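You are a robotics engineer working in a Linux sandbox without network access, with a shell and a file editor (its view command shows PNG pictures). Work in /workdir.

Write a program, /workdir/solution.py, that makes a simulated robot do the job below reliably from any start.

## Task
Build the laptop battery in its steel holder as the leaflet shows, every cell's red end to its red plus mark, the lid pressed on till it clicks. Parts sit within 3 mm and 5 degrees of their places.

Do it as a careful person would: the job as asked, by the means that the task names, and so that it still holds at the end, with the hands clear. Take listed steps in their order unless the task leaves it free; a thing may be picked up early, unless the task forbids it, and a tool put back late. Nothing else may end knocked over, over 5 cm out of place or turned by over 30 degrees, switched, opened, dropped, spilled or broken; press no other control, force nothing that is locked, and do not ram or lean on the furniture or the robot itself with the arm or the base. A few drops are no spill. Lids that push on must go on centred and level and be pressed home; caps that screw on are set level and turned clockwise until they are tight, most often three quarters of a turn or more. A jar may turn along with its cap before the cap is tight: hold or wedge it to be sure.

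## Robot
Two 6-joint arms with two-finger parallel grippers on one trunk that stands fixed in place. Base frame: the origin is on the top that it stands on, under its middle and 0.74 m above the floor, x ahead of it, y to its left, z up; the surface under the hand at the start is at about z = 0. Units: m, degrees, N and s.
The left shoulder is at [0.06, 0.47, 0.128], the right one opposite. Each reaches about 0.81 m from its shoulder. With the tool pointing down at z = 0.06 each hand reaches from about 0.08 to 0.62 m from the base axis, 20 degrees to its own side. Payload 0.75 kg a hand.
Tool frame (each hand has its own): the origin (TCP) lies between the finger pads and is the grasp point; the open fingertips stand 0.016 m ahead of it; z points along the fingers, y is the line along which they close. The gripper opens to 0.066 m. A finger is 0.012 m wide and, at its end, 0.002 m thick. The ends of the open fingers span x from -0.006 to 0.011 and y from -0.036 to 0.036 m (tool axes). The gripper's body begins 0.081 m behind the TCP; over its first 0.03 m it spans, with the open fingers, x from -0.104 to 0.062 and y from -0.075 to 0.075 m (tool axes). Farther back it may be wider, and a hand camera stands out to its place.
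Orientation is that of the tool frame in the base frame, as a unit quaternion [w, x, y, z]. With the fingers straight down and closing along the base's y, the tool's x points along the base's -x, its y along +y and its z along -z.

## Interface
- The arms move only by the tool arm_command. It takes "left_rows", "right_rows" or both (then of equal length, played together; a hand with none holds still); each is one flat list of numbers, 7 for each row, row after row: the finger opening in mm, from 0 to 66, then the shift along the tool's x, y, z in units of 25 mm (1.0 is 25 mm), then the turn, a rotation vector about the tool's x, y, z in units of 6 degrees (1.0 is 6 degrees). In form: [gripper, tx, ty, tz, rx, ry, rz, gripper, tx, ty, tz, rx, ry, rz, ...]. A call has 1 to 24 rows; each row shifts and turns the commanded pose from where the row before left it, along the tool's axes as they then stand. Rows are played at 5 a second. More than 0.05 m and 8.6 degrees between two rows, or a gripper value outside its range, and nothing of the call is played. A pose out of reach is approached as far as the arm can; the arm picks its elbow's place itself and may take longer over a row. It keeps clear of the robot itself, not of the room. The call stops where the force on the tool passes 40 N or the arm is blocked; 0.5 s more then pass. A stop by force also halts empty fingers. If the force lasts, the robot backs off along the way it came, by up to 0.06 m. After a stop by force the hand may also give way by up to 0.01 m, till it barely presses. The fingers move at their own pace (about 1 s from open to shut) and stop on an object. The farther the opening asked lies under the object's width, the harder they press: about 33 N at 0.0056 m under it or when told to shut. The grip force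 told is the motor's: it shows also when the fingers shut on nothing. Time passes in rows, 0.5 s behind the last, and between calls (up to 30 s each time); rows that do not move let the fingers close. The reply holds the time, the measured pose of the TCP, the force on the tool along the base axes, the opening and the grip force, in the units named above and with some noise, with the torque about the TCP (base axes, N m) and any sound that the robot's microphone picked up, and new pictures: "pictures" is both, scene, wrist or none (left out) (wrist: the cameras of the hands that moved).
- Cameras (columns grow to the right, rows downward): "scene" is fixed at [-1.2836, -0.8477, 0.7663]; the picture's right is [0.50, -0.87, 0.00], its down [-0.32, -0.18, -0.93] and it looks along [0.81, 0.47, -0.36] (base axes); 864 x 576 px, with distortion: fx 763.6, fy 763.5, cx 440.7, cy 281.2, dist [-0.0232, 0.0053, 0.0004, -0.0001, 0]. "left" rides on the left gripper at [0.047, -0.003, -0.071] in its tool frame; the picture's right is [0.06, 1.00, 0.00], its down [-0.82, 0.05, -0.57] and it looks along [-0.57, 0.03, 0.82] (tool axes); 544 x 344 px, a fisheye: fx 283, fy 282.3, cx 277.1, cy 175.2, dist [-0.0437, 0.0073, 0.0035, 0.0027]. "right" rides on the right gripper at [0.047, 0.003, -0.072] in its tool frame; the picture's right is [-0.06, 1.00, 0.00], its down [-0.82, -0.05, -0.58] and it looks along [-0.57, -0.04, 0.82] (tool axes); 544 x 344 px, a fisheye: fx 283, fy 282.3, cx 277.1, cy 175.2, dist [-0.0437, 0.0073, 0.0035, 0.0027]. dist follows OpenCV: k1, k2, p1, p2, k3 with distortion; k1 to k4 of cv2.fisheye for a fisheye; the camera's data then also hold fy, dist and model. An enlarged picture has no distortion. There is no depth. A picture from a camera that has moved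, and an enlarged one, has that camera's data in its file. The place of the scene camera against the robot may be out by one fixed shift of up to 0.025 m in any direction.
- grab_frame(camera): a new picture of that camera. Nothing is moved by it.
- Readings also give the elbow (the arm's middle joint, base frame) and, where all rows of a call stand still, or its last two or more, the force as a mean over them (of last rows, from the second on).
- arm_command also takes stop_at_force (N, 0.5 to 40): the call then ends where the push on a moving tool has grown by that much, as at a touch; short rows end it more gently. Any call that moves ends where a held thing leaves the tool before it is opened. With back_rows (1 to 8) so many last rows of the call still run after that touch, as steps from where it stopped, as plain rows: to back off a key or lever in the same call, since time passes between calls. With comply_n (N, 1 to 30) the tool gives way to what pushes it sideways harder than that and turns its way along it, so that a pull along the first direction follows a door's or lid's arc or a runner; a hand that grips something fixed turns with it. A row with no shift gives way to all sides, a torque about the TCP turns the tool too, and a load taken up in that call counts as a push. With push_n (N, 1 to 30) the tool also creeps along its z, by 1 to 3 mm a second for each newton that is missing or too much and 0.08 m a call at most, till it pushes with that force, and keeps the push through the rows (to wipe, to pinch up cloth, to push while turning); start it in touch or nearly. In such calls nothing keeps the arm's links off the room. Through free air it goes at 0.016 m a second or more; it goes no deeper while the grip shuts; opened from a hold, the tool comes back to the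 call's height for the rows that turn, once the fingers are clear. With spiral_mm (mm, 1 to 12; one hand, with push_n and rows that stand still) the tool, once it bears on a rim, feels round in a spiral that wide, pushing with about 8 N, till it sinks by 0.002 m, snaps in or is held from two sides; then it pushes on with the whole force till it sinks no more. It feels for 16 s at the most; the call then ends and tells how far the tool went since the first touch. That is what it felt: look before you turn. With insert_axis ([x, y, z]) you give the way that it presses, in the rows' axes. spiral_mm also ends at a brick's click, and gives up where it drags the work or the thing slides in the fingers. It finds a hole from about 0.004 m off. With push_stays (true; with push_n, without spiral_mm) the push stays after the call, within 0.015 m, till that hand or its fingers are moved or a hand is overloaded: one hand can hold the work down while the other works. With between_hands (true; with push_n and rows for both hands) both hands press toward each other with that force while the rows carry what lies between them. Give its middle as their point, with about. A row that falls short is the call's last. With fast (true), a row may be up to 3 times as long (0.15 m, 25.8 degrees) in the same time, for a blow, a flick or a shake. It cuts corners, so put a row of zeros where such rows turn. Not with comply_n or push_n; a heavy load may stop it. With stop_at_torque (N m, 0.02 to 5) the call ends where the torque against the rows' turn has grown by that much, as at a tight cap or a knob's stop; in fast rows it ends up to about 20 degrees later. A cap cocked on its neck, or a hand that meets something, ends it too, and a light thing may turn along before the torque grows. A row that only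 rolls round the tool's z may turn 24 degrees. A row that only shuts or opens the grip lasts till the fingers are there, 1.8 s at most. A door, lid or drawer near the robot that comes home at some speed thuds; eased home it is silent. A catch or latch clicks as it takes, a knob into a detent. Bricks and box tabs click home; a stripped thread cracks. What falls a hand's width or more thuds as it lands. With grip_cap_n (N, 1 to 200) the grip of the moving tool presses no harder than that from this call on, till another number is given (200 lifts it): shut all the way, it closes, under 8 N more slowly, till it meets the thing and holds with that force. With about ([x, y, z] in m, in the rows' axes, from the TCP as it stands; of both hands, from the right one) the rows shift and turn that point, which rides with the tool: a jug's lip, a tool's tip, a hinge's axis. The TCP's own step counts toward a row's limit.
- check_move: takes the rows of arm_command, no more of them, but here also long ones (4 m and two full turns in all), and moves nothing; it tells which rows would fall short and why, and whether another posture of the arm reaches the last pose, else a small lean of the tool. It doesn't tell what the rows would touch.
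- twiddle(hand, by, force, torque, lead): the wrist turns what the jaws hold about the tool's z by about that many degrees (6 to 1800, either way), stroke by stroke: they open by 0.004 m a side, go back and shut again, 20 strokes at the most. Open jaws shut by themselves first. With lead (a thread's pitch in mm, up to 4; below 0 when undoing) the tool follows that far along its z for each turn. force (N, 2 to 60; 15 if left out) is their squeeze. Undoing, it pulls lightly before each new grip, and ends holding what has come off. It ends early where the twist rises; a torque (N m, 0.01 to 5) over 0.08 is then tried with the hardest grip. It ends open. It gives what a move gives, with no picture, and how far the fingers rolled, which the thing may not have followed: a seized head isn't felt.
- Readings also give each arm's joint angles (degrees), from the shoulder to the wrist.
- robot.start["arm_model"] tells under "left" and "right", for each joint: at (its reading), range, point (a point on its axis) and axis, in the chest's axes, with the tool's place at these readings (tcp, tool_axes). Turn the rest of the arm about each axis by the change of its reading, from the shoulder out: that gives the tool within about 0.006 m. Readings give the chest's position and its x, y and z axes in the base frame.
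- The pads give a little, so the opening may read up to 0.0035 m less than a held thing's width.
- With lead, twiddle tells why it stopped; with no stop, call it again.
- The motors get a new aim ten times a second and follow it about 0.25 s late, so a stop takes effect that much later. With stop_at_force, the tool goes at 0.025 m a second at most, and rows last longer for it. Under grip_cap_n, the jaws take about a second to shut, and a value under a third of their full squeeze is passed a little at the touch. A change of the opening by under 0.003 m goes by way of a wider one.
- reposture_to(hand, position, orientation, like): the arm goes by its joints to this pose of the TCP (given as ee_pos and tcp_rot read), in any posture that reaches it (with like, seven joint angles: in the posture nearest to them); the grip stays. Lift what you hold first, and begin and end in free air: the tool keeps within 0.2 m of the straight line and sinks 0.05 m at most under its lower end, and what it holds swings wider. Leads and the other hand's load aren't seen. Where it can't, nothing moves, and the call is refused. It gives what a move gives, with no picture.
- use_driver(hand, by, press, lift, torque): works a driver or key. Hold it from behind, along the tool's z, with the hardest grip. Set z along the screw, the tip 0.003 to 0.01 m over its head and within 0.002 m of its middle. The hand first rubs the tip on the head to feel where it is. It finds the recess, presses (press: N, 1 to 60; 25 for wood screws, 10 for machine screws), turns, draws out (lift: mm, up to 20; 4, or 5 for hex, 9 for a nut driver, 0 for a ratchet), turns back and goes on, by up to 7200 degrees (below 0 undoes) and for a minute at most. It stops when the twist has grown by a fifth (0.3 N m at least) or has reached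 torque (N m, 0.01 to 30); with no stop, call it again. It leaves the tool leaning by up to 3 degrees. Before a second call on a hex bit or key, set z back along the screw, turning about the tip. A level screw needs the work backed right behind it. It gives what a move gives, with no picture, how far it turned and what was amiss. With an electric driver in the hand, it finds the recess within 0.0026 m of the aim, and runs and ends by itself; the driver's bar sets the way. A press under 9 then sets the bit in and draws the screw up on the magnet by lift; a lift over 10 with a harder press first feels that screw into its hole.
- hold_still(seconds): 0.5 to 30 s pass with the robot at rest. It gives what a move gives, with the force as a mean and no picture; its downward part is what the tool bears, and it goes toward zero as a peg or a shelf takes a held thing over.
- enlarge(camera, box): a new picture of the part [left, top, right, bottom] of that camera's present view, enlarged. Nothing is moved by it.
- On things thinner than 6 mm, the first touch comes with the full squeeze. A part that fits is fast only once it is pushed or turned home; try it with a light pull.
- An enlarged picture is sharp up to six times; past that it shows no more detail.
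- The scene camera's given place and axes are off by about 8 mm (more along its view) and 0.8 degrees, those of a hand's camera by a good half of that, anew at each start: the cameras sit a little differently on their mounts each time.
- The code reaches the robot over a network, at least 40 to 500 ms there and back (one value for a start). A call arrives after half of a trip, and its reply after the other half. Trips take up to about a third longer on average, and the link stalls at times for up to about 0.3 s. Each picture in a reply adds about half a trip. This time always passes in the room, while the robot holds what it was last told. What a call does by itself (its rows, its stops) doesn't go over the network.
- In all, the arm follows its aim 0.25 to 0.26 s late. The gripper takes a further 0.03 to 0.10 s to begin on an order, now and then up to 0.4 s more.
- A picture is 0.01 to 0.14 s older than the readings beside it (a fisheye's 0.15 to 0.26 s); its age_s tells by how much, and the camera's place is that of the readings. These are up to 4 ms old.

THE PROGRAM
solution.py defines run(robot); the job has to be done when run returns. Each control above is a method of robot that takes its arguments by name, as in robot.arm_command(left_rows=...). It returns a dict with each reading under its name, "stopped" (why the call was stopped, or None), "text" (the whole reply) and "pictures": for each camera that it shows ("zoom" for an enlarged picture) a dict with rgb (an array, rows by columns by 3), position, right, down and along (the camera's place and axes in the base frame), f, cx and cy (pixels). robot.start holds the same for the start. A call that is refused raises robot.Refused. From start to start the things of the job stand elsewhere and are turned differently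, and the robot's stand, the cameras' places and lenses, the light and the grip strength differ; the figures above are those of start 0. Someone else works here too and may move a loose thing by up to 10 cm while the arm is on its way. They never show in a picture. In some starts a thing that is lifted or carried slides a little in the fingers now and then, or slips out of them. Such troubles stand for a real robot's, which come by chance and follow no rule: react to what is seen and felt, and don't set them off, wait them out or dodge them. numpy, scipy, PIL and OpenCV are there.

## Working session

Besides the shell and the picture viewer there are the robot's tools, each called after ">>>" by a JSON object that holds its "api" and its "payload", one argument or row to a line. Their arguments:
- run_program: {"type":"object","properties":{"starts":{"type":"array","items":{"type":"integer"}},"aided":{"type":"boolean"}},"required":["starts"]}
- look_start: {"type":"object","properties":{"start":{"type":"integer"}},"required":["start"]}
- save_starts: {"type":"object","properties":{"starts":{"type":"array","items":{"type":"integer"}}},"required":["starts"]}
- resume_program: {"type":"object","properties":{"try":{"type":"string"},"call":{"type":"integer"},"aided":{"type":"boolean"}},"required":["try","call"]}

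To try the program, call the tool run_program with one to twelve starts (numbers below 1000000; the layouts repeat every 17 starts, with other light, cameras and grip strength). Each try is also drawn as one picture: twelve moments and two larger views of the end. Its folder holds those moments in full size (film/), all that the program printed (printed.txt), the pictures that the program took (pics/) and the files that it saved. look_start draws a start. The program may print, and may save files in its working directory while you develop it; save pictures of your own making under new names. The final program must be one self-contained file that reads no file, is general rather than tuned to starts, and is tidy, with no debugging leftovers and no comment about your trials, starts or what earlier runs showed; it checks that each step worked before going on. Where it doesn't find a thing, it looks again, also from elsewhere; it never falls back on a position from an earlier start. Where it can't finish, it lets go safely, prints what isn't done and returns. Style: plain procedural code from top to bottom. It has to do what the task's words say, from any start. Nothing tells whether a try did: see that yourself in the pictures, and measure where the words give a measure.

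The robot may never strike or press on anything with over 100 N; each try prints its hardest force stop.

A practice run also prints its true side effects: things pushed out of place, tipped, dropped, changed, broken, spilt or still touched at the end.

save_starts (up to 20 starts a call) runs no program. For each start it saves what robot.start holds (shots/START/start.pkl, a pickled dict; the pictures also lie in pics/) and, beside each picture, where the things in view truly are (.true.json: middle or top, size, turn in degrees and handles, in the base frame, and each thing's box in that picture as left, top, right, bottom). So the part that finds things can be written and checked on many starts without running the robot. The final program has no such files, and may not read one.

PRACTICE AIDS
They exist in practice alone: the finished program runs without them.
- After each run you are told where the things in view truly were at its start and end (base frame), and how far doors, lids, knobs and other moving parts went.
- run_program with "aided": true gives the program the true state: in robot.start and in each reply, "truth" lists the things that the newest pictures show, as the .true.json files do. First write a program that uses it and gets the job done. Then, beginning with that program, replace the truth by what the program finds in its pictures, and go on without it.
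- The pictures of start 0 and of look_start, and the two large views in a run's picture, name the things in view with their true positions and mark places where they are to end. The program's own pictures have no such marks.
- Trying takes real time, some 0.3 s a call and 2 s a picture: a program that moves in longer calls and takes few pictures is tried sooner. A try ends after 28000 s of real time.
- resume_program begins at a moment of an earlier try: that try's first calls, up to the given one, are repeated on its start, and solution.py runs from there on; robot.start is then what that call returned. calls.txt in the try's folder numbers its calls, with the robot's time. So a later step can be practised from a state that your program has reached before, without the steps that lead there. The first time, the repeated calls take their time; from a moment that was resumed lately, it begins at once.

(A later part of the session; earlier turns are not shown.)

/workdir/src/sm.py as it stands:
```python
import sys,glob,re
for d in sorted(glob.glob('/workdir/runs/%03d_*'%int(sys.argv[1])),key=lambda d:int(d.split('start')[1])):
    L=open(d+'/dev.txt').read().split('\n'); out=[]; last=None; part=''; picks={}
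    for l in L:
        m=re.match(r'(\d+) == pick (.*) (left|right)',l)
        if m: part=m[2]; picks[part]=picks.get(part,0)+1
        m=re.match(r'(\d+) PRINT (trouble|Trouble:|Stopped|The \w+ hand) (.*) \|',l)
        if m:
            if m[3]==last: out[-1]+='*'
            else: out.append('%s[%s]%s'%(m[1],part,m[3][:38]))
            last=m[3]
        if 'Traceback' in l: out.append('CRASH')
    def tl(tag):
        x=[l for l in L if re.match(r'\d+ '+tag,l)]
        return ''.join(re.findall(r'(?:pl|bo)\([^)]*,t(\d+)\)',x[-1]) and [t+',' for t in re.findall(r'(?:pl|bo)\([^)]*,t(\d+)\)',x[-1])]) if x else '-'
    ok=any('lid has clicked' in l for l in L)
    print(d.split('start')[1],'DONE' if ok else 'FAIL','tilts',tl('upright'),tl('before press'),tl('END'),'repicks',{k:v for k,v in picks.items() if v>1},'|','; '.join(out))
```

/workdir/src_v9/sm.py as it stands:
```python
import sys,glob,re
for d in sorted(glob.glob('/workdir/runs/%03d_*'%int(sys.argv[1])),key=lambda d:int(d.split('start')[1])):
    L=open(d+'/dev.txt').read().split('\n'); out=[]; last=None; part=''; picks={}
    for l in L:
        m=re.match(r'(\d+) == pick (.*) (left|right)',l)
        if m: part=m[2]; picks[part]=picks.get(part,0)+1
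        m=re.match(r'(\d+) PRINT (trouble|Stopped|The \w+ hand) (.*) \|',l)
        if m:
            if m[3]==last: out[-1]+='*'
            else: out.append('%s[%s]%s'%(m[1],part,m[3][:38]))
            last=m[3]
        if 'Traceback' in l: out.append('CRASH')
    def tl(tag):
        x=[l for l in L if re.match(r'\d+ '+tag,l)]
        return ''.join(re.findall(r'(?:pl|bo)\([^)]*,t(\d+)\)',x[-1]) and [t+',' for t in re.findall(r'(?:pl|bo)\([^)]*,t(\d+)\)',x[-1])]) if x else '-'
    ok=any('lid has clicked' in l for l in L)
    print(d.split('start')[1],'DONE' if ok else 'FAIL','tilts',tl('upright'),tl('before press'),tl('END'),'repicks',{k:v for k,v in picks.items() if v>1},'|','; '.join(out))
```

```bash
cd /workdir/src; cat e_task.py
```

```text
# ---------------------------------------------------------------- taking a part

# For each kind: the hand's pose on it; the width held; the openings to take it and to let it go; the height over its
# seat at which it enters; the push that shows that it has landed; the width of the enlargements; how far behind the
# seat the hand stands to look at it; how it may move in the fingers and lie in its seat (a doubt and a search for each).
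GRIPS = {"shell": {"hand": pose(z=3), "width": 55.3, "open": 66, "free": 66, "mouth": 8, "force": 6.5, "zoom": 0, "backs": (67, 20),
                   "slip": ((3, 0.2, 1.5, 1, 4, 1), (8, 0, 0, 0, 8, 0)), "play": ((2, 2, 2, 3, 2, 1), (3, 3, 4, 0, 0, 0))},
         "plate": {"hand": pose(z=10.5, yaw=90), "width": 3.6, "open": 16, "free": 30, "mouth": 10, "force": 3, "zoom": 190, "backs": (35, -30),
                   "slip": ((0.2, 3, 1, 2, 0.7, 0.7), (0, 9, 0, 0, 0, 0)), "play": ((0.5, 2, 2, 8, 4, 2), (2, 5, 5, 18, 0, 0))},
         "board": {"hand": pose(0, 2.4, 11.2), "width": 6.4, "open": 18, "free": 22, "mouth": 10, "force": 3.5, "zoom": 190, "backs": (45, 10),
                   "slip": ((3, 0.2, 1, 1, 0.05, 1), (8, 0, 0, 0, 0, 0)), "play": ((2, 1, 2, 4, 1, 1), (3, 2, 4, 0, 0, 0))},
         "cell": {"hand": pose(z=-4.5), "width": 18, "open": 25, "free": 21.5, "mouth": 0, "force": 6, "zoom": 190, "backs": (45, 10),
                  "slip": ((3, 0.2, 1.5, 0.01, 4, 1), (8, 0, 0, 0, 8, 0)), "play": ((0.02, 1, 4, 0.01, 8, 1), (0, 2, 7, 0, 12, 0))},
         "lid": {"hand": pose(z=3.5), "width": 59, "open": 66, "free": 66, "mouth": 8, "force": 3, "zoom": 0, "backs": (67, 20),
                 "slip": ((3, 0.2, 1.5, 1, 4, 1), (20, 0, 0, 0, 8, 0)), "play": ((2, 2, 2, 3, 2, 1), (3, 3, 4, 0, 0, 0))},
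         "fallen_plate": {"width": 17, "free": 48}, "fallen_board": {"width": 16, "free": 32}}
WIDE = ("shell", "lid")


def facing(arm, frame):
    """No turn or a half turn, whichever makes a hand lined up with the frame look away from its shoulder."""
    return pose(yaw=180 * (frame[1, 0] * arm["sign"] > 0))


def usual_grip(arm, name):
    """The hand's pose on the part, turned so that it suits the arm at the holder."""
    holder = arm["things"]["holder"]
    return GRIPS[kind(name)]["hand"] @ (pose(yaw=180 * (holder[0, 1] < 0)) if kind(name) == "plate" else facing(arm, holder))


def choose_grip(arm, name):
    """The hand's pose on the part and the roll about the part's x that keeps the hand clear of the robot; None if none does."""
    grip, things = usual_grip(arm, name), arm["things"]
    by_shoulder = from_shoulder(arm, things[name]) < 200
    if name in WIDE:  # something may lie beside its middle
        grip = pose((0, 50, -50)[arm["misses"].count(name) % 3]) @ grip
    if kind(name) != "cell" and not by_shoulder:
        return grip, 0
    away = outward(arm, things[name][:3, 3]) if by_shoulder else unit(things[name][:3, 3] * (1, 1, 0))
    for lean in (0, 7, 14, 20) if kind(name) == "cell" else (0,):
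        roll = -lean * np.sign(away @ things[name][:3, 1])
        part, shallower = pose(*-6 * away) @ things[name] @ pose(roll=roll), pose(z=lean / 7) @ grip
        if in_reach(arm, route(arm, part @ pose(z=35) @ shallower) + [part @ shallower]):
            return shallower, roll
    return None


def draw_nearer(arm, name):
    """Draws a part, or the rack that it is in, a little away from the arm's foot."""
    things = arm["things"]
    if from_shoulder(arm, things[name]) > 200:
        raise RuntimeError(f"{name} is out of reach")
    middle, way = things[name][:3, 3], outward(arm, things[name][:3, 3])
    axis = things[name][:3, int(kind(name) == "cell")]
    spot = middle + 75 * axis * np.sign(axis @ way) + (0, 0, {"cell": -9, "lid": 14}.get(kind(name), 2))
    if name in RACKED and "rack" in things:
        spot = moved(things["rack"], (-68, 0, 5))
    drag(arm, spot, way, np.clip(172 - from_shoulder(arm, things[name]), 20, 32))


def roll_free(arm, name):
    """Rolls a cell that lies against something a little toward the open table."""
    things = arm["things"]
    middle, across = things[name][:3, 3], level(things[name])[:3, 1]
    away = things["holder"][:3, 3] - middle
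    for other in {"holder", "lid", "rack"} & set(things):
        if 0 < norm(gap_to(things, other, middle)) < 22:
            away = gap_to(things, other, middle)
    way = across * np.sign(across @ away)
    drag(arm, middle - 2 * way + (0, 0, 9), way, 18)


def holds(arm):
    return max(arm["width"] - 2.4, 0.25) < 1000 * reading(arm, "opening") < arm["width"] + 1.5


def shut_on(arm, name, grasp):
    """Shuts the fingers on the part, which has that pose in the hand's frame; tells whether they hold it."""
    set_opening(arm, 0, grip_cap_n=200)
    arm.update(held=name, grasp=grasp, width=GRIPS[kind(name)]["width"])
    return holds(arm)


def draw_out(arm):
    """Slides a long part out from under the arm's foot, just above the table."""
    hand = hand_pose(arm)
    for shift in range(0, 100, 5):
        shoulder = moved(inv(hand @ pose(shift)), arm["shoulder"])
        if norm(np.maximum(np.abs(shoulder[:2]) - (109, 30), 0)) > 125:
            break
    if shift:
        go(arm, hand @ pose(6, 0, 14, pitch=-3), hand @ pose(shift + 3, 0, 14, pitch=-3), stride=8)


def tilt_doubt(things, name):
    """How unsure a part's roll and pitch are: little if it lies level."""
    tilt = 0.4 if things[name][2, 2] > 0.9995 else 4
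    return 0.01 if kind(name) == "cell" else tilt, tilt


def pick(arm, name, grip, roll):
    """Looks at the part from two heights, grips it and lifts it."""
    spec, things = GRIPS[kind(name)], arm["things"]
    group = [other for other in RACKED if "rack" in things and other in things and is_near(things[other], things["rack"] @ RACKED[other], 10)]
    group = ["rack"] + group if name in group else [name]
    arm["opening"] = max(spec["open"], 45)
    travel(arm, things[name] @ pose(roll=roll) @ pose(z=55) @ grip)
    view, search = look(arm), (40 if name in WIDE else 15, 15, 0, 0, 0, 6)
    score = measure(view, things, group, (8, 8, 3, *tilt_doubt(things, name), 4), search, least=0.25)
    if score < (0.25 if "rack" in group else 0.4):
        raise RuntimeError(f"{name} is not where it was seen")
    if name in WIDE:  # one side of it may rest on something
        measure(view, things, group, (4, 4, 6, 8, 8, 2), (6, 4, 0, 16, 0, 0), least=max(score + 0.06, 0.85))
    go(arm, things[name] @ pose(roll=roll) @ pose(z=24) @ grip)
    view = look(arm, spec["zoom"] and 210, things[name][:3, 3])
    if measure(view, things, group, (2, 2, 2, *tilt_doubt(things, name), 1), (3, 3, 0, 0, 0, 0)) < (0.8 if name in WIDE else 0.55):
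        raise RuntimeError(f"{name} is not where it was seen")
    if name == "board":
        measure(view, things, [name], (2, 1, 0.5, 1, 0.1, 1), (5, 0, 0, 0, 0, 0))
    on_holder = is_near(things[name], seat_of(arm, name), 15)
    arm["opening"] = min(spec["open"], spec["free"]) if on_holder else spec["open"]
    part = things[name] @ pose(roll=roll)
    height = glide(arm, part @ grip, part[:3, 2], force=4)
    ease(arm, 1.5)
    if kind(name) == "cell" and height + grip[2, 3] > 0.5 and not on_holder:
        rise(arm, 25)
        roll_free(arm, name)
        raise RuntimeError(f"the fingers do not get round {name}")
    if on_holder:
        set_opening(arm, 0, grip_cap_n=3)
    if not shut_on(arm, name, inv(grip) @ pose(z=-height)):
        arm["misses"].append(name)
        raise RuntimeError(f"{name} was not gripped")
    if name in WIDE:
        draw_out(arm)
    arm["homes"].setdefault(name, level(hand_pose(arm) @ arm["grasp"], part[2, 3]))
    rise(arm, 15)


def arm_for(arms, name):
    """The arm that holds the part or is nearest to it; if neither knows where it is, they look for it."""
    for arm in list(arms):
        if not any(name in other["things"] for other in arms):
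            make_room(arms, arm)
            take_stock(arm)
    seeing = [arm for arm in arms if name in arm["things"]]
    if not seeing:
        for arm in arms:
            arm["in_vain"] += 1
        raise RuntimeError(f"{name} was not found")
    make_room(arms, max(seeing, key=lambda arm: (arm["held"] == name, arm["things"][name][1, 3] * arm["sign"] + 150 * (arm is arms[0]))))
    return arms[0]


def make_room(arms, arm):
    """Parks the other arm, and puts this one first in the list."""
    arms.sort(key=lambda other: other is not arm)
    park(arms[1])


# ---------------------------------------------------------------- building a part in

def off_seat(arm, name):
    return to_twist(inv(seat_of(arm, name)) @ arm["things"][name])


def over_seat(arm, height):
    """The hand's pose with the held part that high over its seat; in the front row the finger must land on the wall."""
    ahead = 1.0 if SEATS[arm["held"]][1, 3] == FRONT_ROW else 0.0
    return seat_of(arm, arm["held"]) @ pose(0, -ahead, height) @ inv(arm["grasp"])


def look_at_held(arm, zoom=True):
    """Corrects how the held part lies in the fingers, and gives the view."""
    name = arm["held"]
    view = look(arm, zoom and GRIPS[kind(name)]["zoom"], moved(hand_pose(arm), (-15, 0, -5)))
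    held = {name: view["hand"] @ arm["grasp"]}
    shadow = [(inv(arm["eye"]), [box((-5, 40), (-20, 20), (12, 13), "hidden")])] * (kind(name) == "plate")
    measure(dict(view, others=view["others"] + shadow), held, [name], *GRIPS[kind(name)]["slip"], least=0.2)
    arm["things"][name], arm["grasp"] = held[name], inv(view["hand"]) @ held[name]
    if not holds(arm):
        raise RuntimeError(f"{name} has slipped out of the fingers")
    return view


def bring(arm):
    """Carries the held part to its seat, and follows the holder if it has been moved.

    A wide part hides the holder, so the camera looks from beside it; that only tells whether it still stands there.
    """
    wide, followed = arm["held"] in WIDE, False
    for _ in range(3):
        holder, shell = arm["things"]["holder"], arm["shell"]
        beside = pose(70 if holder[0, 3] < 180 else -70, 75 * arm["sign"]) if wide else np.eye(4)
        travel(arm, beside @ over_seat(arm, 48))
        if see_holder(arm, look_at_held(arm, zoom=False), 14):
            if wide and not followed and is_near(holder, arm["things"]["holder"], 5):
                arm["things"]["holder"], arm["shell"] = holder, shell
            return
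        arm["things"]["holder"], followed = find_holder(arm)[0], True
    raise RuntimeError("the holder is not where it was seen")


def set_lid_on(arm, slack):
    """Lets the lid go just over the rim if it is centred but for the slack; held any longer, it would jolt the parts inside."""
    goal, down = over_seat(arm, 0), np.array([0, 0, -1.0])
    for _ in range(3):
        glide(arm, goal, mouth=11, force=3, beyond=-11.5)
        for _ in range(16):
            x, y, height, _, _, yaw = to_twist(inv(goal) @ hand_pose(arm))
            if height < 9.7 and max(abs(x), abs(y) + abs(yaw)) < slack:
                print("lid", "release", round(x, 1), round(y, 1), round(yaw, 2), round(height, 1))  # dev
                set_opening(arm, GRIPS["lid"]["free"])
                return True
            if height < 8:
                break
            inch(arm, goal, down, 0.6, slack=0.6)
        slide(arm, -down, 5, 0.55)
    return False


def lower(arm, failures):
    """Lowers the held part into its seat; tells whether it went in.

    A part that has slid down in the fingers lands early, so the slack grows with each failure. A cell that has
    landed on a plate is tipped up at that end, and is then lowered a little farther from it.
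    """
    name, slack = arm["held"], 2.4 + 0.6 * failures
    spec, cell = GRIPS[kind(name)], kind(name) == "cell"
    aside = 1.2 * np.sign(off_seat(arm, name)[4]) if cell and failures else 0
    go(arm, over_seat(arm, 34 if cell else 27), stride=10)
    view = look_at_held(arm)
    if name not in WIDE:
        see_holder(arm, view)
    if name == "lid":
        return set_lid_on(arm, slack / 5)
    goal = pose(*aside * seat_of(arm, name)[:3, 0]) @ over_seat(arm, 0)
    height = glide(arm, goal, mouth=spec["mouth"], force=spec["force"], beyond=3)
    if not cell:
        return height < slack
    look_at_held(arm)
    off = off_seat(arm, name)
    print(name, "held", off.round(1))  # dev
    return off[2] < 8 + slack and abs(off[4]) < 12


def open_fingers(arm):
    """Opens the fingers round the held part; if they wedge between walls, it first takes the part a little higher."""
    opening = GRIPS[kind(arm["held"])]["free"]
    ease(arm, 1.5)
    if arm["held"] == "board":  # the rear finger has to clear the shell's wall
        set_opening(arm, arm["width"] + 2.5)
        slide(arm, np.array([0, 0, 1.0]), 1.5, 0.55)
    for _ in range(3):
        set_opening(arm, opening, grip_cap_n=200)
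        if 1000 * reading(arm, "opening") > opening - 1.3:
            return
        set_opening(arm, 0)
        slide(arm, np.array([0, 0, 1.0]), 2, 0.55)
    set_opening(arm, opening)


def let_go(arm):
    open_fingers(arm)
    arm["held"] = None
    rise(arm, 25)


def inspect(arm, name):
    """Looks slantwise at the part's seat and notes how the part lies; gives the view if it sits well.

    If the part does not show, a steeper view, which cannot tell its height, may find it for another grip.
    """
    things, spec = arm["things"], GRIPS[kind(name)]
    points = np.vstack([body["points"] for body in SHAPES[kind(name)]])
    arm["opening"] = 66
    for steep, back in enumerate(spec["backs"]):
        travel(arm, off_mast(level(seat_of(arm, name), 58) @ facing(arm, things["holder"]) @ pose(-back)))
        things[name] = seat_of(arm, name)
        view = look(arm, spec["zoom"] and 220, things[name][:3, 3])
        see_holder(arm, view)
        things[name] = seat_of(arm, name)
        if measure(view, things, [name], *spec["play"]) > 0.5:
            off = off_seat(arm, name)
            raised = (moved(from_twist(off), points) - points)[:, 2].max()
            print(name, "seated", off.round(1), round(raised, 1))  # dev
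            sits = raised < 3.3 and abs(off[1]) < 2.6 and abs(off[4]) < {"cell": 2.5, "lid": 0.6}.get(kind(name), 90)
            return view if sits and not steep else None
    del things[name]
    raise RuntimeError(f"{name} is not in its seat")


def clear_spot(arm):
    """A pose for the held part on the clearest place of the table, tilted so that a thin part falls on a face."""
    others = {name: place for name, place in arm["things"].items() if name != arm["held"]}
    spots = [np.array(spot) for spot in corners(range(5, 230, 10), np.arange(0, 230, 20) * arm["sign"], (0,)) if norm(spot) > 190]
    spot = max(spots, key=lambda spot: min(norm(gap_to(others, name, spot + (0, y, 0))) for name in others for y in (-45, 0, 45)))
    along, normal = arm["grasp"][:3, 0], arm["grasp"][:3, 2] * np.sign(arm["grasp"][2, 2])
    roll = np.clip(np.degrees(np.arcsin(np.cross(normal, (0, 0, 1)) @ along)), -30, 30)
    hand = pose(yaw=-90 * arm["sign"]) @ from_twist(np.r_[0, 0, 0, roll * along])
    return put_at(hand @ arm["grasp"], spot + (0, 0, 6 + abs(roll) / 3))


def put_back(arm):
    """Lays the held part down where this hand first picked it up, or else on a clear spot."""
    home = (arm["homes"][arm["held"]] if arm["held"] in arm["homes"] else clear_spot(arm)) @ inv(arm["grasp"])
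    travel(arm, pose(z=30) @ home)
    glide(arm, home, force=3)
    arm["things"].pop(arm["held"], None)
    let_go(arm)
```

```bash
cd /workdir/src; cat f_fallen.py g_job.py
```

```text
# ---------------------------------------------------------------- getting back a plate or the board that has fallen

# A fallen part's origin is at its middle, its x along it and its y toward its top edge. For each kind: its tint and
# least score in a map; the rolls at which it may lie; its own frame in the fallen one; and the grips on it, each as the
# hand's x, the hand's yaw and the opening.
FALLEN = {"fallen_plate": {"tint": "pale", "least": 0.3, "rolls": (0, 45, -45), "own": pose(y=-8.5, roll=-90) @ pose(yaw=-90),
                           "grips": ((14, 0, 27), (-14, 0, 27), (0, 90, 48), (0, 0, 27))},
          "fallen_board": {"tint": "moss", "least": 0.02, "rolls": (0, 50, 90, 135, 180, 230, 310), "own": pose(y=-8, roll=-90) @ pose(yaw=180),
                           "grips": ((26, 0, 27), (-26, 0, 27), (47, 0, 27), (-47, 0, 27))}}


def ground(things, points):
    """The height of the table, or of the known things on it, at each point."""
    scene = [(pose(z=-1e5) @ place, SHAPES[kind(name)]) for name, place in things.items()]
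    ways = unit(np.c_[points[:, :2], np.full(len(points), -1e5)])
    return np.maximum(1e5 + cast(scene, ways)[0] * ways[:, 2], 0)


def handy(arm, frame):
    """The frame or its half turn, whichever keeps the broad side of the hand from the mast and the shoulder."""
    return frame @ pose(yaw=180 * (frame[0, 0] < 2 * frame[1, 0] * arm["sign"]))


def examine(arm, name, spot):
    """Looks closely for the fallen part, from both its sides; gives how plainly it shows, its pose and the views."""
    arm["opening"], views, tries = 66, [], []
    for side in (-22, 22):
        travel(arm, handy(arm, level(spot, 70)) @ pose(15, side))
        views.append(look(arm, 150 * (name == "fallen_plate"), spot[:3, 3]))
    for z, yaw, roll in corners((6, 20), (0, 180) if name == "fallen_board" else (0,), FALLEN[name]["rolls"]):
        model, start = [(pose(yaw=yaw, roll=roll), SHAPES[name])], level(spot, z)
        guess = scan(views[0], model, inv(views[0]["camera"]) @ start, (14, 12, 0, 0, 0, 6), 1.5)
        found = start @ from_twist(fit(views, model, lambda view, x: inv(view["camera"]) @ start @ from_twist(x), (12, 12, 6, 15, 10, 8),
                                       guess, (6, 4, 3, 2)))
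        tries.append((np.mean([shown(view, model, inv(view["camera"]) @ found) for view in views]), found @ model[0][0]))
    return *max(tries, key=lambda found: found[0]), views


def is_reversed(views, plate):
    """Whether the plate's steel strip, which lies nearer to its top edge, is on the other side than the pose has it."""
    points, unlike = moved(plate, corners(range(-13, 14), (-3.5, 0, 3.5), (1.8 * np.sign(plate[2, 2]),))), np.zeros(3)
    for view in views:
        picture = view["pictures"][-1]
        colours = np.log(sample(picture["rgb"], project(picture, moved(inv(view["camera"]), points)).reshape(-1, 3, 2)) + 8)
        change = gaussian_filter1d(colours - colours[:, 1:2], 2, axis=0)
        unlike += np.hypot(change.mean(2) / 3, change[..., 2] - change[..., 0]).mean(0)
    print("strip", unlike)  # dev
    return unlike[0] < unlike[2]


def find_fallen(arms, name):
    """The pose of the fallen part for the first arm of the list, which is the one that found it; None if neither does."""
    for arm in list(arms):
        make_room(arms, arm)
        view_holder(arm, 0)
        views = take_stock(arm)
        # The bright parts of these things would pass for a plate.
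        bright = [other for other in ("holder", "shell", "lid") if other in arm["things"] and name == "fallen_plate"]
        for view in views:
            view["others"] += [(inv(view["camera"]) @ arm["things"][other], SHAPES[other]) for other in bright]
        for score, spot in match(views, SHAPES[name], 10, (FALLEN[name]["tint"],), (102, 130 * arm["sign"]), (153, 250), 3):
            if score > FALLEN[name]["least"] and norm(spot[:2, 3]) > 85 and from_shoulder(arm, spot) > 150:
                score, spot, close = examine(arm, name, spot)
                print(name, score, to_twist(level(spot, spot[2, 3])).round(), spot[2, :3])  # dev
                if score > 0.6:
                    return spot @ pose(yaw=180 * (name == "fallen_plate" and is_reversed(close, spot)))
        arm["in_vain"] += 1
    return None


def grab(arm, name, spot, misses):
    """Lifts the fallen part with the grip that the other things hinder least, or a worse one after misses, if it can."""
    grips, others = [], arm["things"]
    for x, yaw, opening in FALLEN[name]["grips"]:
        hand = handy(arm, put_at(level(spot), moved(spot, (x, 0, 0))) @ pose(yaw=yaw))
        under = ground(others, moved(hand, corners((-5, 0, 5), np.outer((-1, 1), opening / 2 + np.array([-3, 0, 3])).ravel(), (0,))))
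        grips.append((max(under.max() - hand[2, 3], 0) // 1.5, hand, opening))
    _, hand, arm["opening"] = sorted(grips, key=lambda grip: grip[0])[misses % len(grips)]
    travel(arm, pose(z=30) @ hand)
    glide(arm, hand, force=2.5, beyond=4.5)
    ease(arm, -1.5)
    grasp = inv(hand_pose(arm)) @ spot
    if not shut_on(arm, name, put_at(grasp, grasp[:3, 3] * (1, 0, 1))):
        arm["width"] = 1000 * reading(arm, "opening") + 0.9
        alone = ground(others, moved(hand_pose(arm), corners((-7, 0, 7), range(-9, 10), (0,)))).max() < hand_pose(arm)[2, 3] + 3
        if arm["width"] < 1.2 or not (alone or arm["width"] > 12 or abs(spot[2, 1]) > 0.5 and arm["width"] < 4.5):
            let_go(arm)
            return
    rise(arm, 20)


def lean_in(arm, goal):
    """Leans the hand in over the holder, and gives the holder's pose as the arm sees it from there."""
    travel(arm, upright_at_hub(arm, goal))
    go(arm, goal)
    seen = {name: arm["things"][name] for name in ("holder", "shell")}
    measure(look(arm), seen, list(seen), (6, 6, 6, 1, 1, 1), (12, 12, 12, 0, 0, 0))
    return seen["holder"]


def hand_over(arms, name):
    """Holds the fallen part out, for the other hand to take by its top edge; the board's top edge is told by its width."""
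    giver, taker = arms
    for _ in range(2):
        make_room(arms, taker)
        view_holder(taker, 0)
        make_room(arms, giver)
        offer = pose(np.clip(taker["things"]["holder"][0, 3], 150, 190), 0, 180, -90 * giver["sign"], -49)
        holder = lean_in(giver, offer @ pose(yaw=-90 * np.sign(giver["grasp"][1, 1])))
        held = inv(holder) @ hand_pose(giver) @ giver["grasp"]
        part, given_at = held @ FALLEN[giver["held"]]["own"], inv(giver["grasp"])[0, 3]
        part = part @ pose(yaw=180 * (kind(name) == "plate" and part[0, 0] < 0))
        aside = -np.sign(given_at) * max(21 - abs(given_at), 0) * held[:3, 0]
        grip = pose(*aside @ part[:3, :3]) @ usual_grip(taker, name)
        arms.reverse()
        taker["opening"] = 22
        # Square to each other, the two hands would touch.
        aim = min((part @ grip @ pose(roll=roll) for roll in (-8, 8)), key=lambda hand: hand[2, 2])
        goal = lean_in(taker, taker["things"]["holder"] @ aim @ pose(z=35)) @ aim
        height = glide(taker, goal, goal[:3, 2], force=3)
        ease(taker)
        with suppress(RuntimeError):  # the part may leave the giver's fingers by itself
            set_opening(taker, 0)
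        if 1000 * reading(taker, "opening") > GRIPS[kind(name)]["width"] - 2.4:
            set_opening(giver, 26)
            giver["held"], taker["things"][name] = None, goal @ inv(grip)
            shut_on(taker, name, inv(grip) @ pose(z=-height))
            park(giver)
            return
        set_opening(taker, 22)
        giver["grasp"] = giver["grasp"] @ pose(yaw=180 * (name == "board"))
        park(taker)
    raise RuntimeError(f"{name} was not passed on")


def retrieve(arms, name):
    """Finds a plate or the board that has slipped out of the fingers; one that does not stand is brought upright into a hand."""
    fallen, misses = "fallen_" + kind(name), 0
    for _ in range(7):
        for arm in [arm for arm in arms if arm["held"]]:
            make_room(arms, arm)
            put_back(arm)
        spot = find_fallen(arms, fallen)
        arm = arms[0]
        for other in arms:
            other["things"] = {key: place for key, place in other["things"].items() if key not in (name, fallen)}
        if spot is None:
            with suppress(RuntimeError):  # if it is not in its seat, it may still be in its rack
                inspect(arm, name)
            return
        if name == "board" and spot[2, 1] > 0.75:
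            arm["things"][name] = put_at(level(spot @ FALLEN[fallen]["own"]), moved(spot, (0, 5, 2.4))) @ pose(0, -2.4, -13)
            return
        grab(arm, fallen, spot, misses)
        misses = 0 if arm["held"] else misses + 1
        if arm["held"] and arm["width"] == GRIPS[fallen]["width"] and abs(spot[2, 2]) > 0.95 and abs(arm["grasp"][0, 3]) > 10:
            hand_over(arms, name)
            return
    raise RuntimeError(f"{name} has fallen and could not be taken up")


# ---------------------------------------------------------------- setting parts upright and closing the lid

PLATES = ("plate 1", "plate 2")
LEAN = 0.8  # how far the top of an upright plate may seem to be from over its slot


def lean_of(arm, view, name):
    """How far the bright top of a plate is from over its slot, along the holder's x; zero if the view does not show it well."""
    picture, frame = view["pictures"][0], inv(view["camera"]) @ seat_of(arm, name)
    xs, width = np.arange(-8, 8, 0.1), 38
    points = moved(frame, corners(xs, range(-16, 17), (16.45,)))
    pixels = project(picture, points)
    free = (in_picture(picture, pixels) & (cast(view["others"], unit(points))[1] == "")).reshape(len(xs), -1).all(0)
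    if free.sum() < 6 or abs(inv(frame)[0, 3]) > 105:
        return 0.0
    whiteness = np.median(sample(picture["rgb"], pixels.reshape(len(xs), -1, 2)).min(2)[:, free], 1)
    rise = gaussian_filter1d(whiteness, 2, order=1)
    lean = xs[np.argmax(rise[:-width] - rise[width:]) + width // 2]
    print(name, "lean", lean)  # dev
    return lean


def straighten(arms, name):
    """Pushes a leaning plate upright with the edge of one finger, between the rows of cells; tells whether it had to."""
    for count in range(5):
        arm = arms[0]
        turn = facing(arm, arm["things"]["holder"])
        lean = lean_of(arm, view_holder(arm, SEATS[name][0, 3] + 20 * turn[0, 0], 220, SEATS[name][:3, 3]), name)
        if abs(lean) < LEAN:
            return count > 0
        side, seat = np.sign(lean), seat_of(arm, name)
        start = seat @ pose(17 * side, 34.5, 13.5) @ turn
        if from_shoulder(arm, start) > 570 and not arms[1]["held"]:
            make_room(arms, arms[1])
            continue
        go(arm, pose(z=22) @ start)
        glide(arm, start, force=3)
        ease(arm)
        for _ in range(30):
            gap = side * moved(inv(seat), hand_pose(arm)[:3, 3])[0] - 7.5
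            if gap < 3.5:
                view = look(arm)
                if gap < -1.5 or see_holder(arm, view) and side * lean_of(arm, view, name) < 0.5:
                    break
            inch(arm, start, -side * seat[:3, 0], 1.5 if gap > 4.5 else 0.6)
        go(arm, seat @ pose(24 * side, 34.5, 17) @ turn, stride=4)
        rise(arm, 20)
    raise RuntimeError(f"{name} does not stay upright")


def board_lean(arm):
    """How many degrees the board leans to the rear, from where its connector is against the shell's wall."""
    view = view_holder(arm, 0, 100, (0, 22, 28))
    things = dict(arm["things"], board=seat_of(arm, "board") @ pose(y=0.8))
    if measure(view, things, ["board"], (2, 1, 0.01, 0.01, 0.01, 0.3), (3, 0, 0, 0, 0, 0)) < SHOWN:
        raise RuntimeError("the board is not in its slot")
    return ((inv(things["shell"]) @ things["board"])[1, 3] - 19.59) / 0.155


def right_board(arms):
    """Tips a leaning board toward the cells with one finger, which levers its foot to the back of the slot, and eases it back."""
    arm = arms[0]
    for count in range(8):
        lean = board_lean(arm)
        print("board", "lean", lean)  # dev
        if lean < 0.6 + count / 4:
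            return
        shell = arm["things"]["shell"]
        glide(arm, shell @ pose(0, -2.5, 16) @ facing(arm, shell), force=3)
        ease(arm, 3)
        slide(arm, -shell[:3, 1], 9 + moved(inv(arm["things"]["holder"]), hand_pose(arm)[:3, 3])[1])
        print("board", "pushed", moved(inv(arm["things"]["holder"]), hand_pose(arm)[:3, 3]).round(1))  # dev
        go(arm, pose(*16 * shell[:3, 1] + (0, 0, 2)) @ hand_pose(arm), stride=0.35)
        rise(arm, 20)
    raise RuntimeError("the board does not stay upright")


def set_upright(arms):
    """Sets the board and the plates upright, till one round finds nothing to do."""
    for _ in range(4):
        right_board(arms)
        if not any([straighten(arms, name) for name in PLATES]):
            return
    raise RuntimeError("the plates do not stay upright")


def press_lid(arms):
    """Presses on the lid with the shut fingers till it snaps; the push leans so that the soft arm does not drag it."""
    arm = arms[0]
    for x in (0, 45, -45):
        arm["opening"] = 0
        spot = seat_of(arm, "lid") @ pose(x, 0, 15) @ facing(arm, arm["things"]["holder"])
        travel(arm, pose(z=25) @ spot)
        glide(arm, spot, force=2.5, beyond=4)
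        way = unit((0, 0, -1) - 0.5 * outward(arm, spot[:3, 3]))
        for force in (10, 19, 24, 30):
            press(arm, way, force)
            if any(other["clicked"] for other in arms):
                break
        for force in (8, 1):
            press(arm, way, force)
        slide(arm, -way, 3)
        rise(arm, 20)
        if any(other["clicked"] for other in arms):
            if not inspect(arm, "lid"):
                raise RuntimeError("the lid does not sit level")
            return
    raise RuntimeError("the lid has not clicked")


# ---------------------------------------------------------------- the job

def tow(arm, holder, end, way):
    """Grips the outer blue bar at one end of the empty holder, and draws it a little along the way."""
    goal = holder @ pose(97 * end, 30.6, 12.5) @ facing(arm, holder)
    arm["opening"] = 20
    travel(arm, pose(z=30) @ goal)
    glide(arm, goal, force=3, beyond=3)
    ease(arm)
    set_opening(arm, 0, grip_cap_n=200)
    haul(arm, holder[:3, :3] @ unit(np.array(way)), 24)
    set_opening(arm, 20)
    rise(arm, 25)


def shift_holder(arms):
    """Shifts the holder if it stands too near the mast, or too far aside for an arm; tells whether it had to."""
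    first, built = arms[0]["things"]["holder"], arms[0]["built"]
    turn, leeway = pose(yaw=180 * (first[0, 1] < 0)), 14 * bool(built)
    for count in range(8):
        holder = arms[0]["things"]["holder"] @ turn
        mast = inv(holder)[:3, 3]
        far = [arm["sign"] for arm in arms for name in SEATS if name in arm["things"] and name not in built
               and from_shoulder(arm, seat_of(arms[0], name)) > 574 + leeway]
        if np.hypot(max(abs(mast[0]) - PITCH, 0), mast[1]) < 114 - leeway:
            end = 1 if bearing((inv(first @ turn) @ holder)[:, 0]) < mast[0] / 5 else -1
            pull, push = (0, 1, 0), pose(105 * end, -58, 0, 90)
        elif far:
            end = far[0] if built else -far[0]
            pull, push = (97 * end, 30.6, 0), pose(135 * end, 0, 0, 90 + 90 * end)
        else:
            return count > 0
        if arms[0]["held"]:
            put_back(arms[0])
        make_room(arms, min(arms, key=lambda arm: arm["sign"] * end))
        view_holder(arms[0], 60 * end)
        holder = arms[0]["things"]["holder"] @ turn
        if built:
            drag(arms[0], (holder @ push)[:3, 3], (holder @ push)[:3, 0], 18)
        else:
            tow(arms[0], holder, end, pull)
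        view_holder(arms[0], 60 * end)
        print("pushed holder", to_twist(arms[0]["things"]["holder"]).round())  # dev
    raise RuntimeError("the holder stands out of reach")


def set_in(arms):
    """Sets the held part into its seat and lets it go; if a cell stays out, the other hand sees to the plates."""
    arm, other = arms
    for failures in range(6):
        if failures == 3 and kind(arm["held"]) == "cell":
            make_room(arms, other)
            for plate in PLATES:
                straighten(arms, plate)
            make_room(arms, arm)
            bring(arm)
        if lower(arm, failures):
            let_go(arm)
            return
        ease(arm)
        rise(arm, 30)
    raise RuntimeError(f"{arm['held']} does not go in")


def build_in(arms, name):
    """Fetches the part and sets it into its seat; gives the view that shows it there."""
    if name in RACKED and any(name in arm["homes"] for arm in arms) and not any(arm["held"] == name for arm in arms):
        retrieve(arms, name)
    for _ in range(4):
        shift_holder(arms)
        arm = arm_for(arms, name)
        if not arm["held"]:
            grip = choose_grip(arm, name)
            if not grip:
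                draw_nearer(arm, name)
                take_stock(arm)
                continue
            on_holder = is_near(arm["things"][name], seat_of(arm, name), 60)
            if name in WIDE and not on_holder:
                view_holder(arm, -67 * facing(arm, arm["things"]["holder"])[0, 0])
            pick(arm, name, *grip)
            if name == "lid" and on_holder:
                put_back(arm)
                set_upright(arms)
                continue
        bring(arm)
        if shift_holder(arms):
            continue
        set_in(arms)
        view = inspect(arm, name)
        if view:
            arm["built"].append(name)
            return view
    raise RuntimeError(f"{name} does not sit in its seat")


def back_off(arm):
    """After a trouble: opens fingers that have lost their part, lifts the hand and forgets the loose things."""
    if arm["held"] and not holds(arm):
        set_opening(arm, GRIPS[kind(arm["held"])]["free"])
        arm["held"] = None
    if hand_pose(arm)[2, 3] < 50:
        rise(arm, 25)
    if not arm["held"]:
        arm["things"] = {name: place for name, place in arm["things"].items() if name in arm["built"] + ["holder"]}


def attempt(step, arms, *details):
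    """Does a step of the job, and starts it again after a trouble."""
    for left in reversed(range(6)):
        try:
            return step(arms, *details)
        except (RuntimeError, arms[0]["robot"].Refused) as trouble:
            print("Trouble:", trouble)
            back_off(arms[0])
            if not left:
                raise


def get_ready(arms, arm):
    make_room(arms, arm)
    calibrate(arm)
    take_stock(arm)


def clear_away(arm):
    """Puts back what the hand still holds, and takes the hand out of the way."""
    if arm["held"]:
        put_back(arm)
    arm["opening"] = 66
    park(arm)


def run(robot):
    built = []
    arms = [new_arm(robot, side, built) for side in ("left", "right")]
    try:
        for arm in arms:
            go(arm, pose(220, 330 * arm["sign"], 210), pose(220, 330 * arm["sign"], 200, -90 * arm["sign"]))
        for arm in list(arms):
            attempt(get_ready, arms, arm)
        for name in SEATS:
            if name == "lid":
                attempt(set_upright, arms)
            view = attempt(build_in, arms, name)
            for plate in [plate for plate in PLATES if plate in built and name != "lid" and abs(lean_of(arms[0], view, plate)) > LEAN]:
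                attempt(straighten, arms, plate)
        attempt(press_lid, arms)
        print("The battery is built and its lid has clicked.")
    except (RuntimeError, robot.Refused) as trouble:
        print(f"Stopped, as {trouble}. Not done:", ", ".join([name for name in SEATS if name not in built] + ["pressing the lid on"]))
    for arm in arms:
        try:
            clear_away(arm)
        except (RuntimeError, robot.Refused) as trouble:
            print(f"The {arm['side']} hand is not clear: {trouble}")
```

```bash
cd /workdir/src; python3 -W ignore sm.py 49; cat z_dev.py; cat ev.sh; cat rs.sh
```

```text
96 DONE tilts 0,0,0, 0,0,0, 0,0,1, repicks {'cell 2': 3, 'cell 5': 3} | 
97 DONE tilts 0,0,0, 0,0,0, 0,0,1, repicks {'cell 1': 2, 'cell 2': 2, 'cell 3': 3, 'cell 4': 2, 'cell 5': 2, 'lid': 4} | 466[cell 2]cell 2 was not gripped; 592[cell 3]stopped in row 4 (left hand): the held; 914[cell 5]stopped in row 7 (left hand): the held; 1342[lid]stopped in row 7 (right hand): the hel
98 DONE tilts 0,0,0, 0,0,0, 0,0,1, repicks {} | 
99 DONE tilts 0,0,0, 0,0,0, 0,0,1, repicks {'cell 3': 2, 'cell 5': 3, 'cell 6': 2} | 
100 DONE tilts 0,0,0, 0,0,0, 0,0,3, repicks {'cell 2': 2} | 
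101 DONE tilts 0,0,0, 0,0,0, 0,0,1, repicks {'cell 6': 2} | 723[cell 6]stopped in row 16 (left hand): the hel
102 DONE tilts 0,0,0, 0,0,0, 0,0,2, repicks {'cell 2': 2, 'cell 6': 5} | 987[cell 6]cell 6 does not sit in its seat
103 FAIL tilts - - 9,71,0, repicks {'cell 2': 13} | 660[cell 2]cell 2 does not sit in its seat; 816[cell 2]stopped in row 3 (right hand): the hel; 971[cell 2]stopped in row 4 (right hand): the hel; 1008[cell 2]stopped in row 3 (right hand): the hel; 1044[cell 2]stopped in row 4 (right hand): the hel; 1080[cell 2]stopped in row 1 (right hand): the hel
104 DONE tilts 0,0,1, 0,0,1, 0,0,2, repicks {'cell 2': 2, 'cell 3': 3, 'cell 4': 2, 'lid': 3} | 367[cell 2]stopped in row 14 (left hand): the hel
105 DONE tilts 0,0,0, 0,0,0, 0,0,1, repicks {'cell 3': 2, 'cell 5': 2} | 
106 DONE tilts 0,0,0, 0,0,0, 0,0,1, repicks {'cell 3': 2, 'cell 5': 2} | 600[cell 5]stopped in row 7 (left hand): the held
107 DONE tilts 0,0,1, 0,0,1, 0,0,2, repicks {'cell 1': 2, 'cell 3': 3, 'lid': 3} | 


# ---- development only ----
import pickle as _pickle, re as _re, time as _time, traceback as _tb
np.set_printoptions(precision=2,suppress=True,linewidth=200)
_D={'n':0}
def _say(*a):
    if 'txt' in _D: print(_D['n'],*a,file=_D['txt'],flush=True)
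def _strip(x):
    if isinstance(x,dict): return {k:_strip(v) for k,v in x.items() if k not in('rgb','robot')}
    if isinstance(x,(list,tuple)): return type(x)(_strip(v) for v in x)
    return x
def _put(x): _pickle.dump(_strip(x),_D['log']); _D['log'].flush()
class _Rec:
    def __init__(s,robot):
        s._r=robot; s.start=robot.start; s.Refused=robot.Refused; _put(('start',{},robot.start))
    def __getattr__(s,n):
        f=getattr(s._r,n)
        def call(**k):
            _D['n']+=1
            if _D['n']>_D.get('max',1900): raise ValueError('too long')
            try: r=f(**k)
            except s.Refused as e:
                _say('REFUSED',n,e); raise
            for c,p in r.get('pictures',{}).items(): p['file']='%03d_%s.png'%(_D['n'],c)
            x=[l for l in r['text'].split('\n') if not _re.match('left_|right_|chest|time_s|right joints allow|left joints allow|stops so far',l)]
            if x and n not in('enlarge','grab_frame','check_move'): _say('TEXT',r['stopped'],' | '.join(x)[:400])
            if 'truth' in r: _D['truth']=r['truth']
            _put((n,k,r)); return r
        return call
def _wrap(name,after,before=None):
    f=globals()[name]
    def g(*a,**k):
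        b=before(*a,**k) if before else None; t=_time.process_time(); out=f(*a,**k); after(out,b,_time.process_time()-t,*a,**k); return out
    globals()[name]=g
def _m(out,b,t,view,things,names,doubt,*spans,riders=(),least=0):
    _put(('measure',dict(n=_D['n'],view=view,things=b,names=list(names),doubt=doubt,spans=spans,riders=list(riders),after=dict(things)),out))
    _say('measure',names[0],len(names),'%.2f'%out,to_twist(inv(b[names[0]])@things[names[0]]).round(1),'%.1fs'%t)
def _note():
    if 'job' in _D: _put(('note',_D['job'],None))
def _state(about):
    T=_D.get('truth',[]); sh=[x for x in T if 'holder' in x['name']]; w=str(about).split()[0] if about else ''
    if not sh: return ''
    S=pose(*1000*np.array(sh[0]['centre']),sh[0]['yaw']); out=[]
    for x in T:
        p=moved(inv(S),1000*np.array(x['centre']))
        if w in x['name'] and about in SEATS and norm(p[:2]-SEATS[about][:2,3])<14: out.append('(%.0f,%.0f,z%.0f,t%d)'%(*(p[:2]-SEATS[about][:2,3]),1000*x['centre'][2],x['tilt']))
    return ' '.join(out)
def _near(name,p): return [((1000*np.array(x['centre'])).round().tolist(),x['yaw'],x['tilt']) for x in _D.get('truth',[]) if name[-5:] in x['name'] and norm(1000*np.array(x['centre'])-p[:3,3])<40]
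def _all(tag): _say(tag,' '.join(n[:2]+_state(n) for n in SEATS))
_print=print
def print(*a,**k):
    if 'file' in k: _print(*a,**k)
    else: _say('PRINT',*[round(x,2) if isinstance(x,float) else x for x in a],'|',_state(a[0] if a and isinstance(a[0],str) else '')); _D.get('loud') and _print(*a)
_run=run
def run(robot):
    _D['log']=open('log.pkl','wb'); _D['txt']=open('dev.txt','w')
    _wrap('measure',_m,lambda view,things,*a,**k:dict(things))
    _wrap('match',lambda out,b,t,views,shape,h,tints,*a:(_put(('match',dict(views=views,args=(h,tints)+a),out)),_say('match',tints,[(round(float(s),2),int(p[0,3]),int(p[1,3]),int(bearing(p[:,0]))) for s,p in out],'%.1fs'%t)))
    _wrap('calibrate',lambda out,b,t,arm:(_say('calibrate',arm['errors'],to_twist(arm['eye']@inv(b)),to_twist(arm['things']['holder']),'%.1fs'%t),_put(('arm',arm,None))),lambda arm:arm['eye'])
    _wrap('slide',lambda out,b,t,arm,way,*a:_say('slide',_D['n']-b[0],'steps',(hand_pose(arm)-b[1])[:3,3].round(1),reading(arm,'contact_force')),lambda arm,*a:(_D['n'],hand_pose(arm)))
    _wrap('new_arm',lambda out,*a:(_D.setdefault('job',[]).append(out),_put(('arm',out,None))))
    _wrap('drag',lambda *a:None,lambda arm,*a:_say('PRINT drag',*a))
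    _wrap('press_lid',lambda *a:None,lambda *a:_all('before press'))
    _wrap('set_upright',lambda *a:_all('upright'))
    _wrap('glide',lambda out,b,t,arm,goal,*a,**k:(_put(('glide',dict(arm=arm,goal=goal,n0=b,n=_D['n']),out)),_say('glide',_D['n']-b,'steps h=%.1f'%out,to_twist(inv(goal)@hand_pose(arm)).round(1),reading(arm,'contact_force'))),lambda *a,**k:_D['n'])
    _wrap('set_opening',lambda out,b,t,arm,*a,**k:_say('opening',a,1000*reading(arm,'opening'),reading(arm,'grip_force')))
    _wrap('pick',lambda *a,**k:None,lambda arm,name,g,roll:_say('== pick',name,arm['side'],'roll',roll,'d=%d'%from_shoulder(arm,arm['things'][name]),'t=',arm['reply']['time_s']))
    _wrap('examine',lambda out,b,t,arm,name,spot:(_put(('note',dict(examine=name,spot=spot,out=out,truth=_D.get('truth'),arm=arm,n=_D['n']),None)),_say('TRUE',_near(name,out[1]),'%.0fs'%t)))
    _wrap('hand_over',lambda *a:None,lambda *a:_say('PRINT hand_over'))
    _wrap('put_back',lambda *a:None,lambda *a:_say('PRINT put_back'))
    _wrap('lean_in',lambda out,b,t,arm,goal:_say('PRINT lean_in',arm['side'],reading(arm,'joint angles')[4:],to_twist(inv(arm['things']['holder'])@out).round(1),(arm['things']['holder']@inv(out)@hand_pose(arm)-hand_pose(arm))[:3,3].round(1)))
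    _wrap('shut_on',lambda *a:None,lambda arm,*a:hand_pose(arm)[2,3]>100 and [look(x,200,hand_pose(x)[:3,3]) for x in _D['job']])
    for _n in ('choose_grip','pick','bring','park','lower','inspect','straighten','right_board','back_off','take_stock','press_lid','retrieve','hand_over','grab','put_back'): _wrap(_n,lambda *a,**k:_note(),lambda *a,**k:_note())
    try: _run(_Rec(robot))
    except Exception: _say(_tb.format_exc()); _print('CRASH')
    _all('END')
for d in ../runs/0$1_start${2:-*}; do echo == $d; grep "PRINT\|REFUSED\|== pick\|Error" $d/dev.txt | grep -v "${4:- lean \|held\|drag}" | sed 's/PRINT //; s/\.0\b//g; s/  */ /g' | cut -c1-110 | head -${3:-60}; done
for d in ../runs/0$1_start${2:-*}; do echo == $d; grep "PRINT\|TRUE\|Error\|REFUSED\|END\|File\|opening (0" $d/dev.txt | grep -v "TRUE \[\]\|fallen_..... 0\.[0-3]\|shell seated" | sed 's/PRINT //; s/\.0\b//g; s/  */ /g' | cut -c1-120 | head -${3:-40}; done
```

```bash
cd /workdir/src; sh ev.sh 49 103 80
```

```text
== ../runs/049_start103
55 == pick shell left roll 0 d=299 t= 127.8
107 shell seated [-0.2 -0.6 -0.1 0.7 -0.1 -0. ] 0.4 | (0,0,z18,t0)
107 == pick plate 1 left roll 0 d=364 t= 200.8
165 plate 1 seated [-0. 0.4 0.3 0.2 -1.1 0.1] 0.4 | (-1,0,z23,t0)
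165 == pick plate 2 left roll 0 d=325 t= 286.2
225 plate 2 seated [ 0.1 0.5 -0.6 0.2 2.6 0.2] -0.4 | (2,2,z23,t8)
262 == pick board left roll 0 d=242 t= 419.7
325 board seated [-0.9 0.4 2.1 -1. -0.1 -0. ] 2.3 | (1,2,z22,t4)
327 == pick cell 1 right roll 0 d=259 t= 122.1
381 cell 1 seated [-0. 0.2 0.8 -0. 0.8 0.1] 1.3 | (0,1,z23,t0)
382 == pick cell 2 right roll -0 d=234 t= 583.1
438 cell 2 seated [-0. -0.9 4.5 0. -3.7 -1.6] 6.5 | (1,-1,z26,t11)
439 == pick cell 2 right roll -0 d=441 t= 658.7
542 cell 2 seated [-0. 0.3 5.9 -0. -8.8 -0. ] 10.8 | (-0,0,z29,t12)
543 == pick cell 2 right roll -0 d=441 t= 781.4
599 cell 2 seated [ 0. 1. 5.2 -0. -3.3 2.4] 7 | (1,2,z26,t5)
600 == pick cell 2 right roll -0 d=441 t= 849.9
660 cell 2 seated [-0. 1.1 2.5 -0. -5. 2.4] 5.3 | (-1,1,z26,t8)
660 Trouble: cell 2 does not sit in its seat | 
672 == pick cell 2 right roll -0 d=440 t= 942.6
733 cell 2 seated [-0. 1.1 2.6 -0. -5.7 2.7] 5.7 | (-1,1,z26,t6)
734 == pick cell 2 right roll -0 d=440 t= 1019.4
794 cell 2 seated [-0. 1. 2.5 -0. -5. 2.5] 5.3 | (-1,1,z26,t7)
795 == pick cell 2 right roll -0 d=440 t= 1092.9
829 == pick cell 2 right roll -0 d=440 t= 1141.6
892 cell 2 seated [-0. 0.9 2.2 0. -5.1 2.4] 5 | (-2,2,z26,t5)
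893 == pick cell 2 right roll -0 d=440 t= 1220.5
950 cell 2 seated [-0. 0.8 2.7 -0. -4.8 2.4] 5.3 | (0,2,z26,t5)
951 == pick cell 2 right roll -0 d=441 t= 1291.4
984 == pick cell 2 right roll -0 d=441 t= 1338.7
1021 == pick cell 2 right roll -0 d=441 t= 1393.5
1057 == pick cell 2 right roll -0 d=441 t= 1447.6
```

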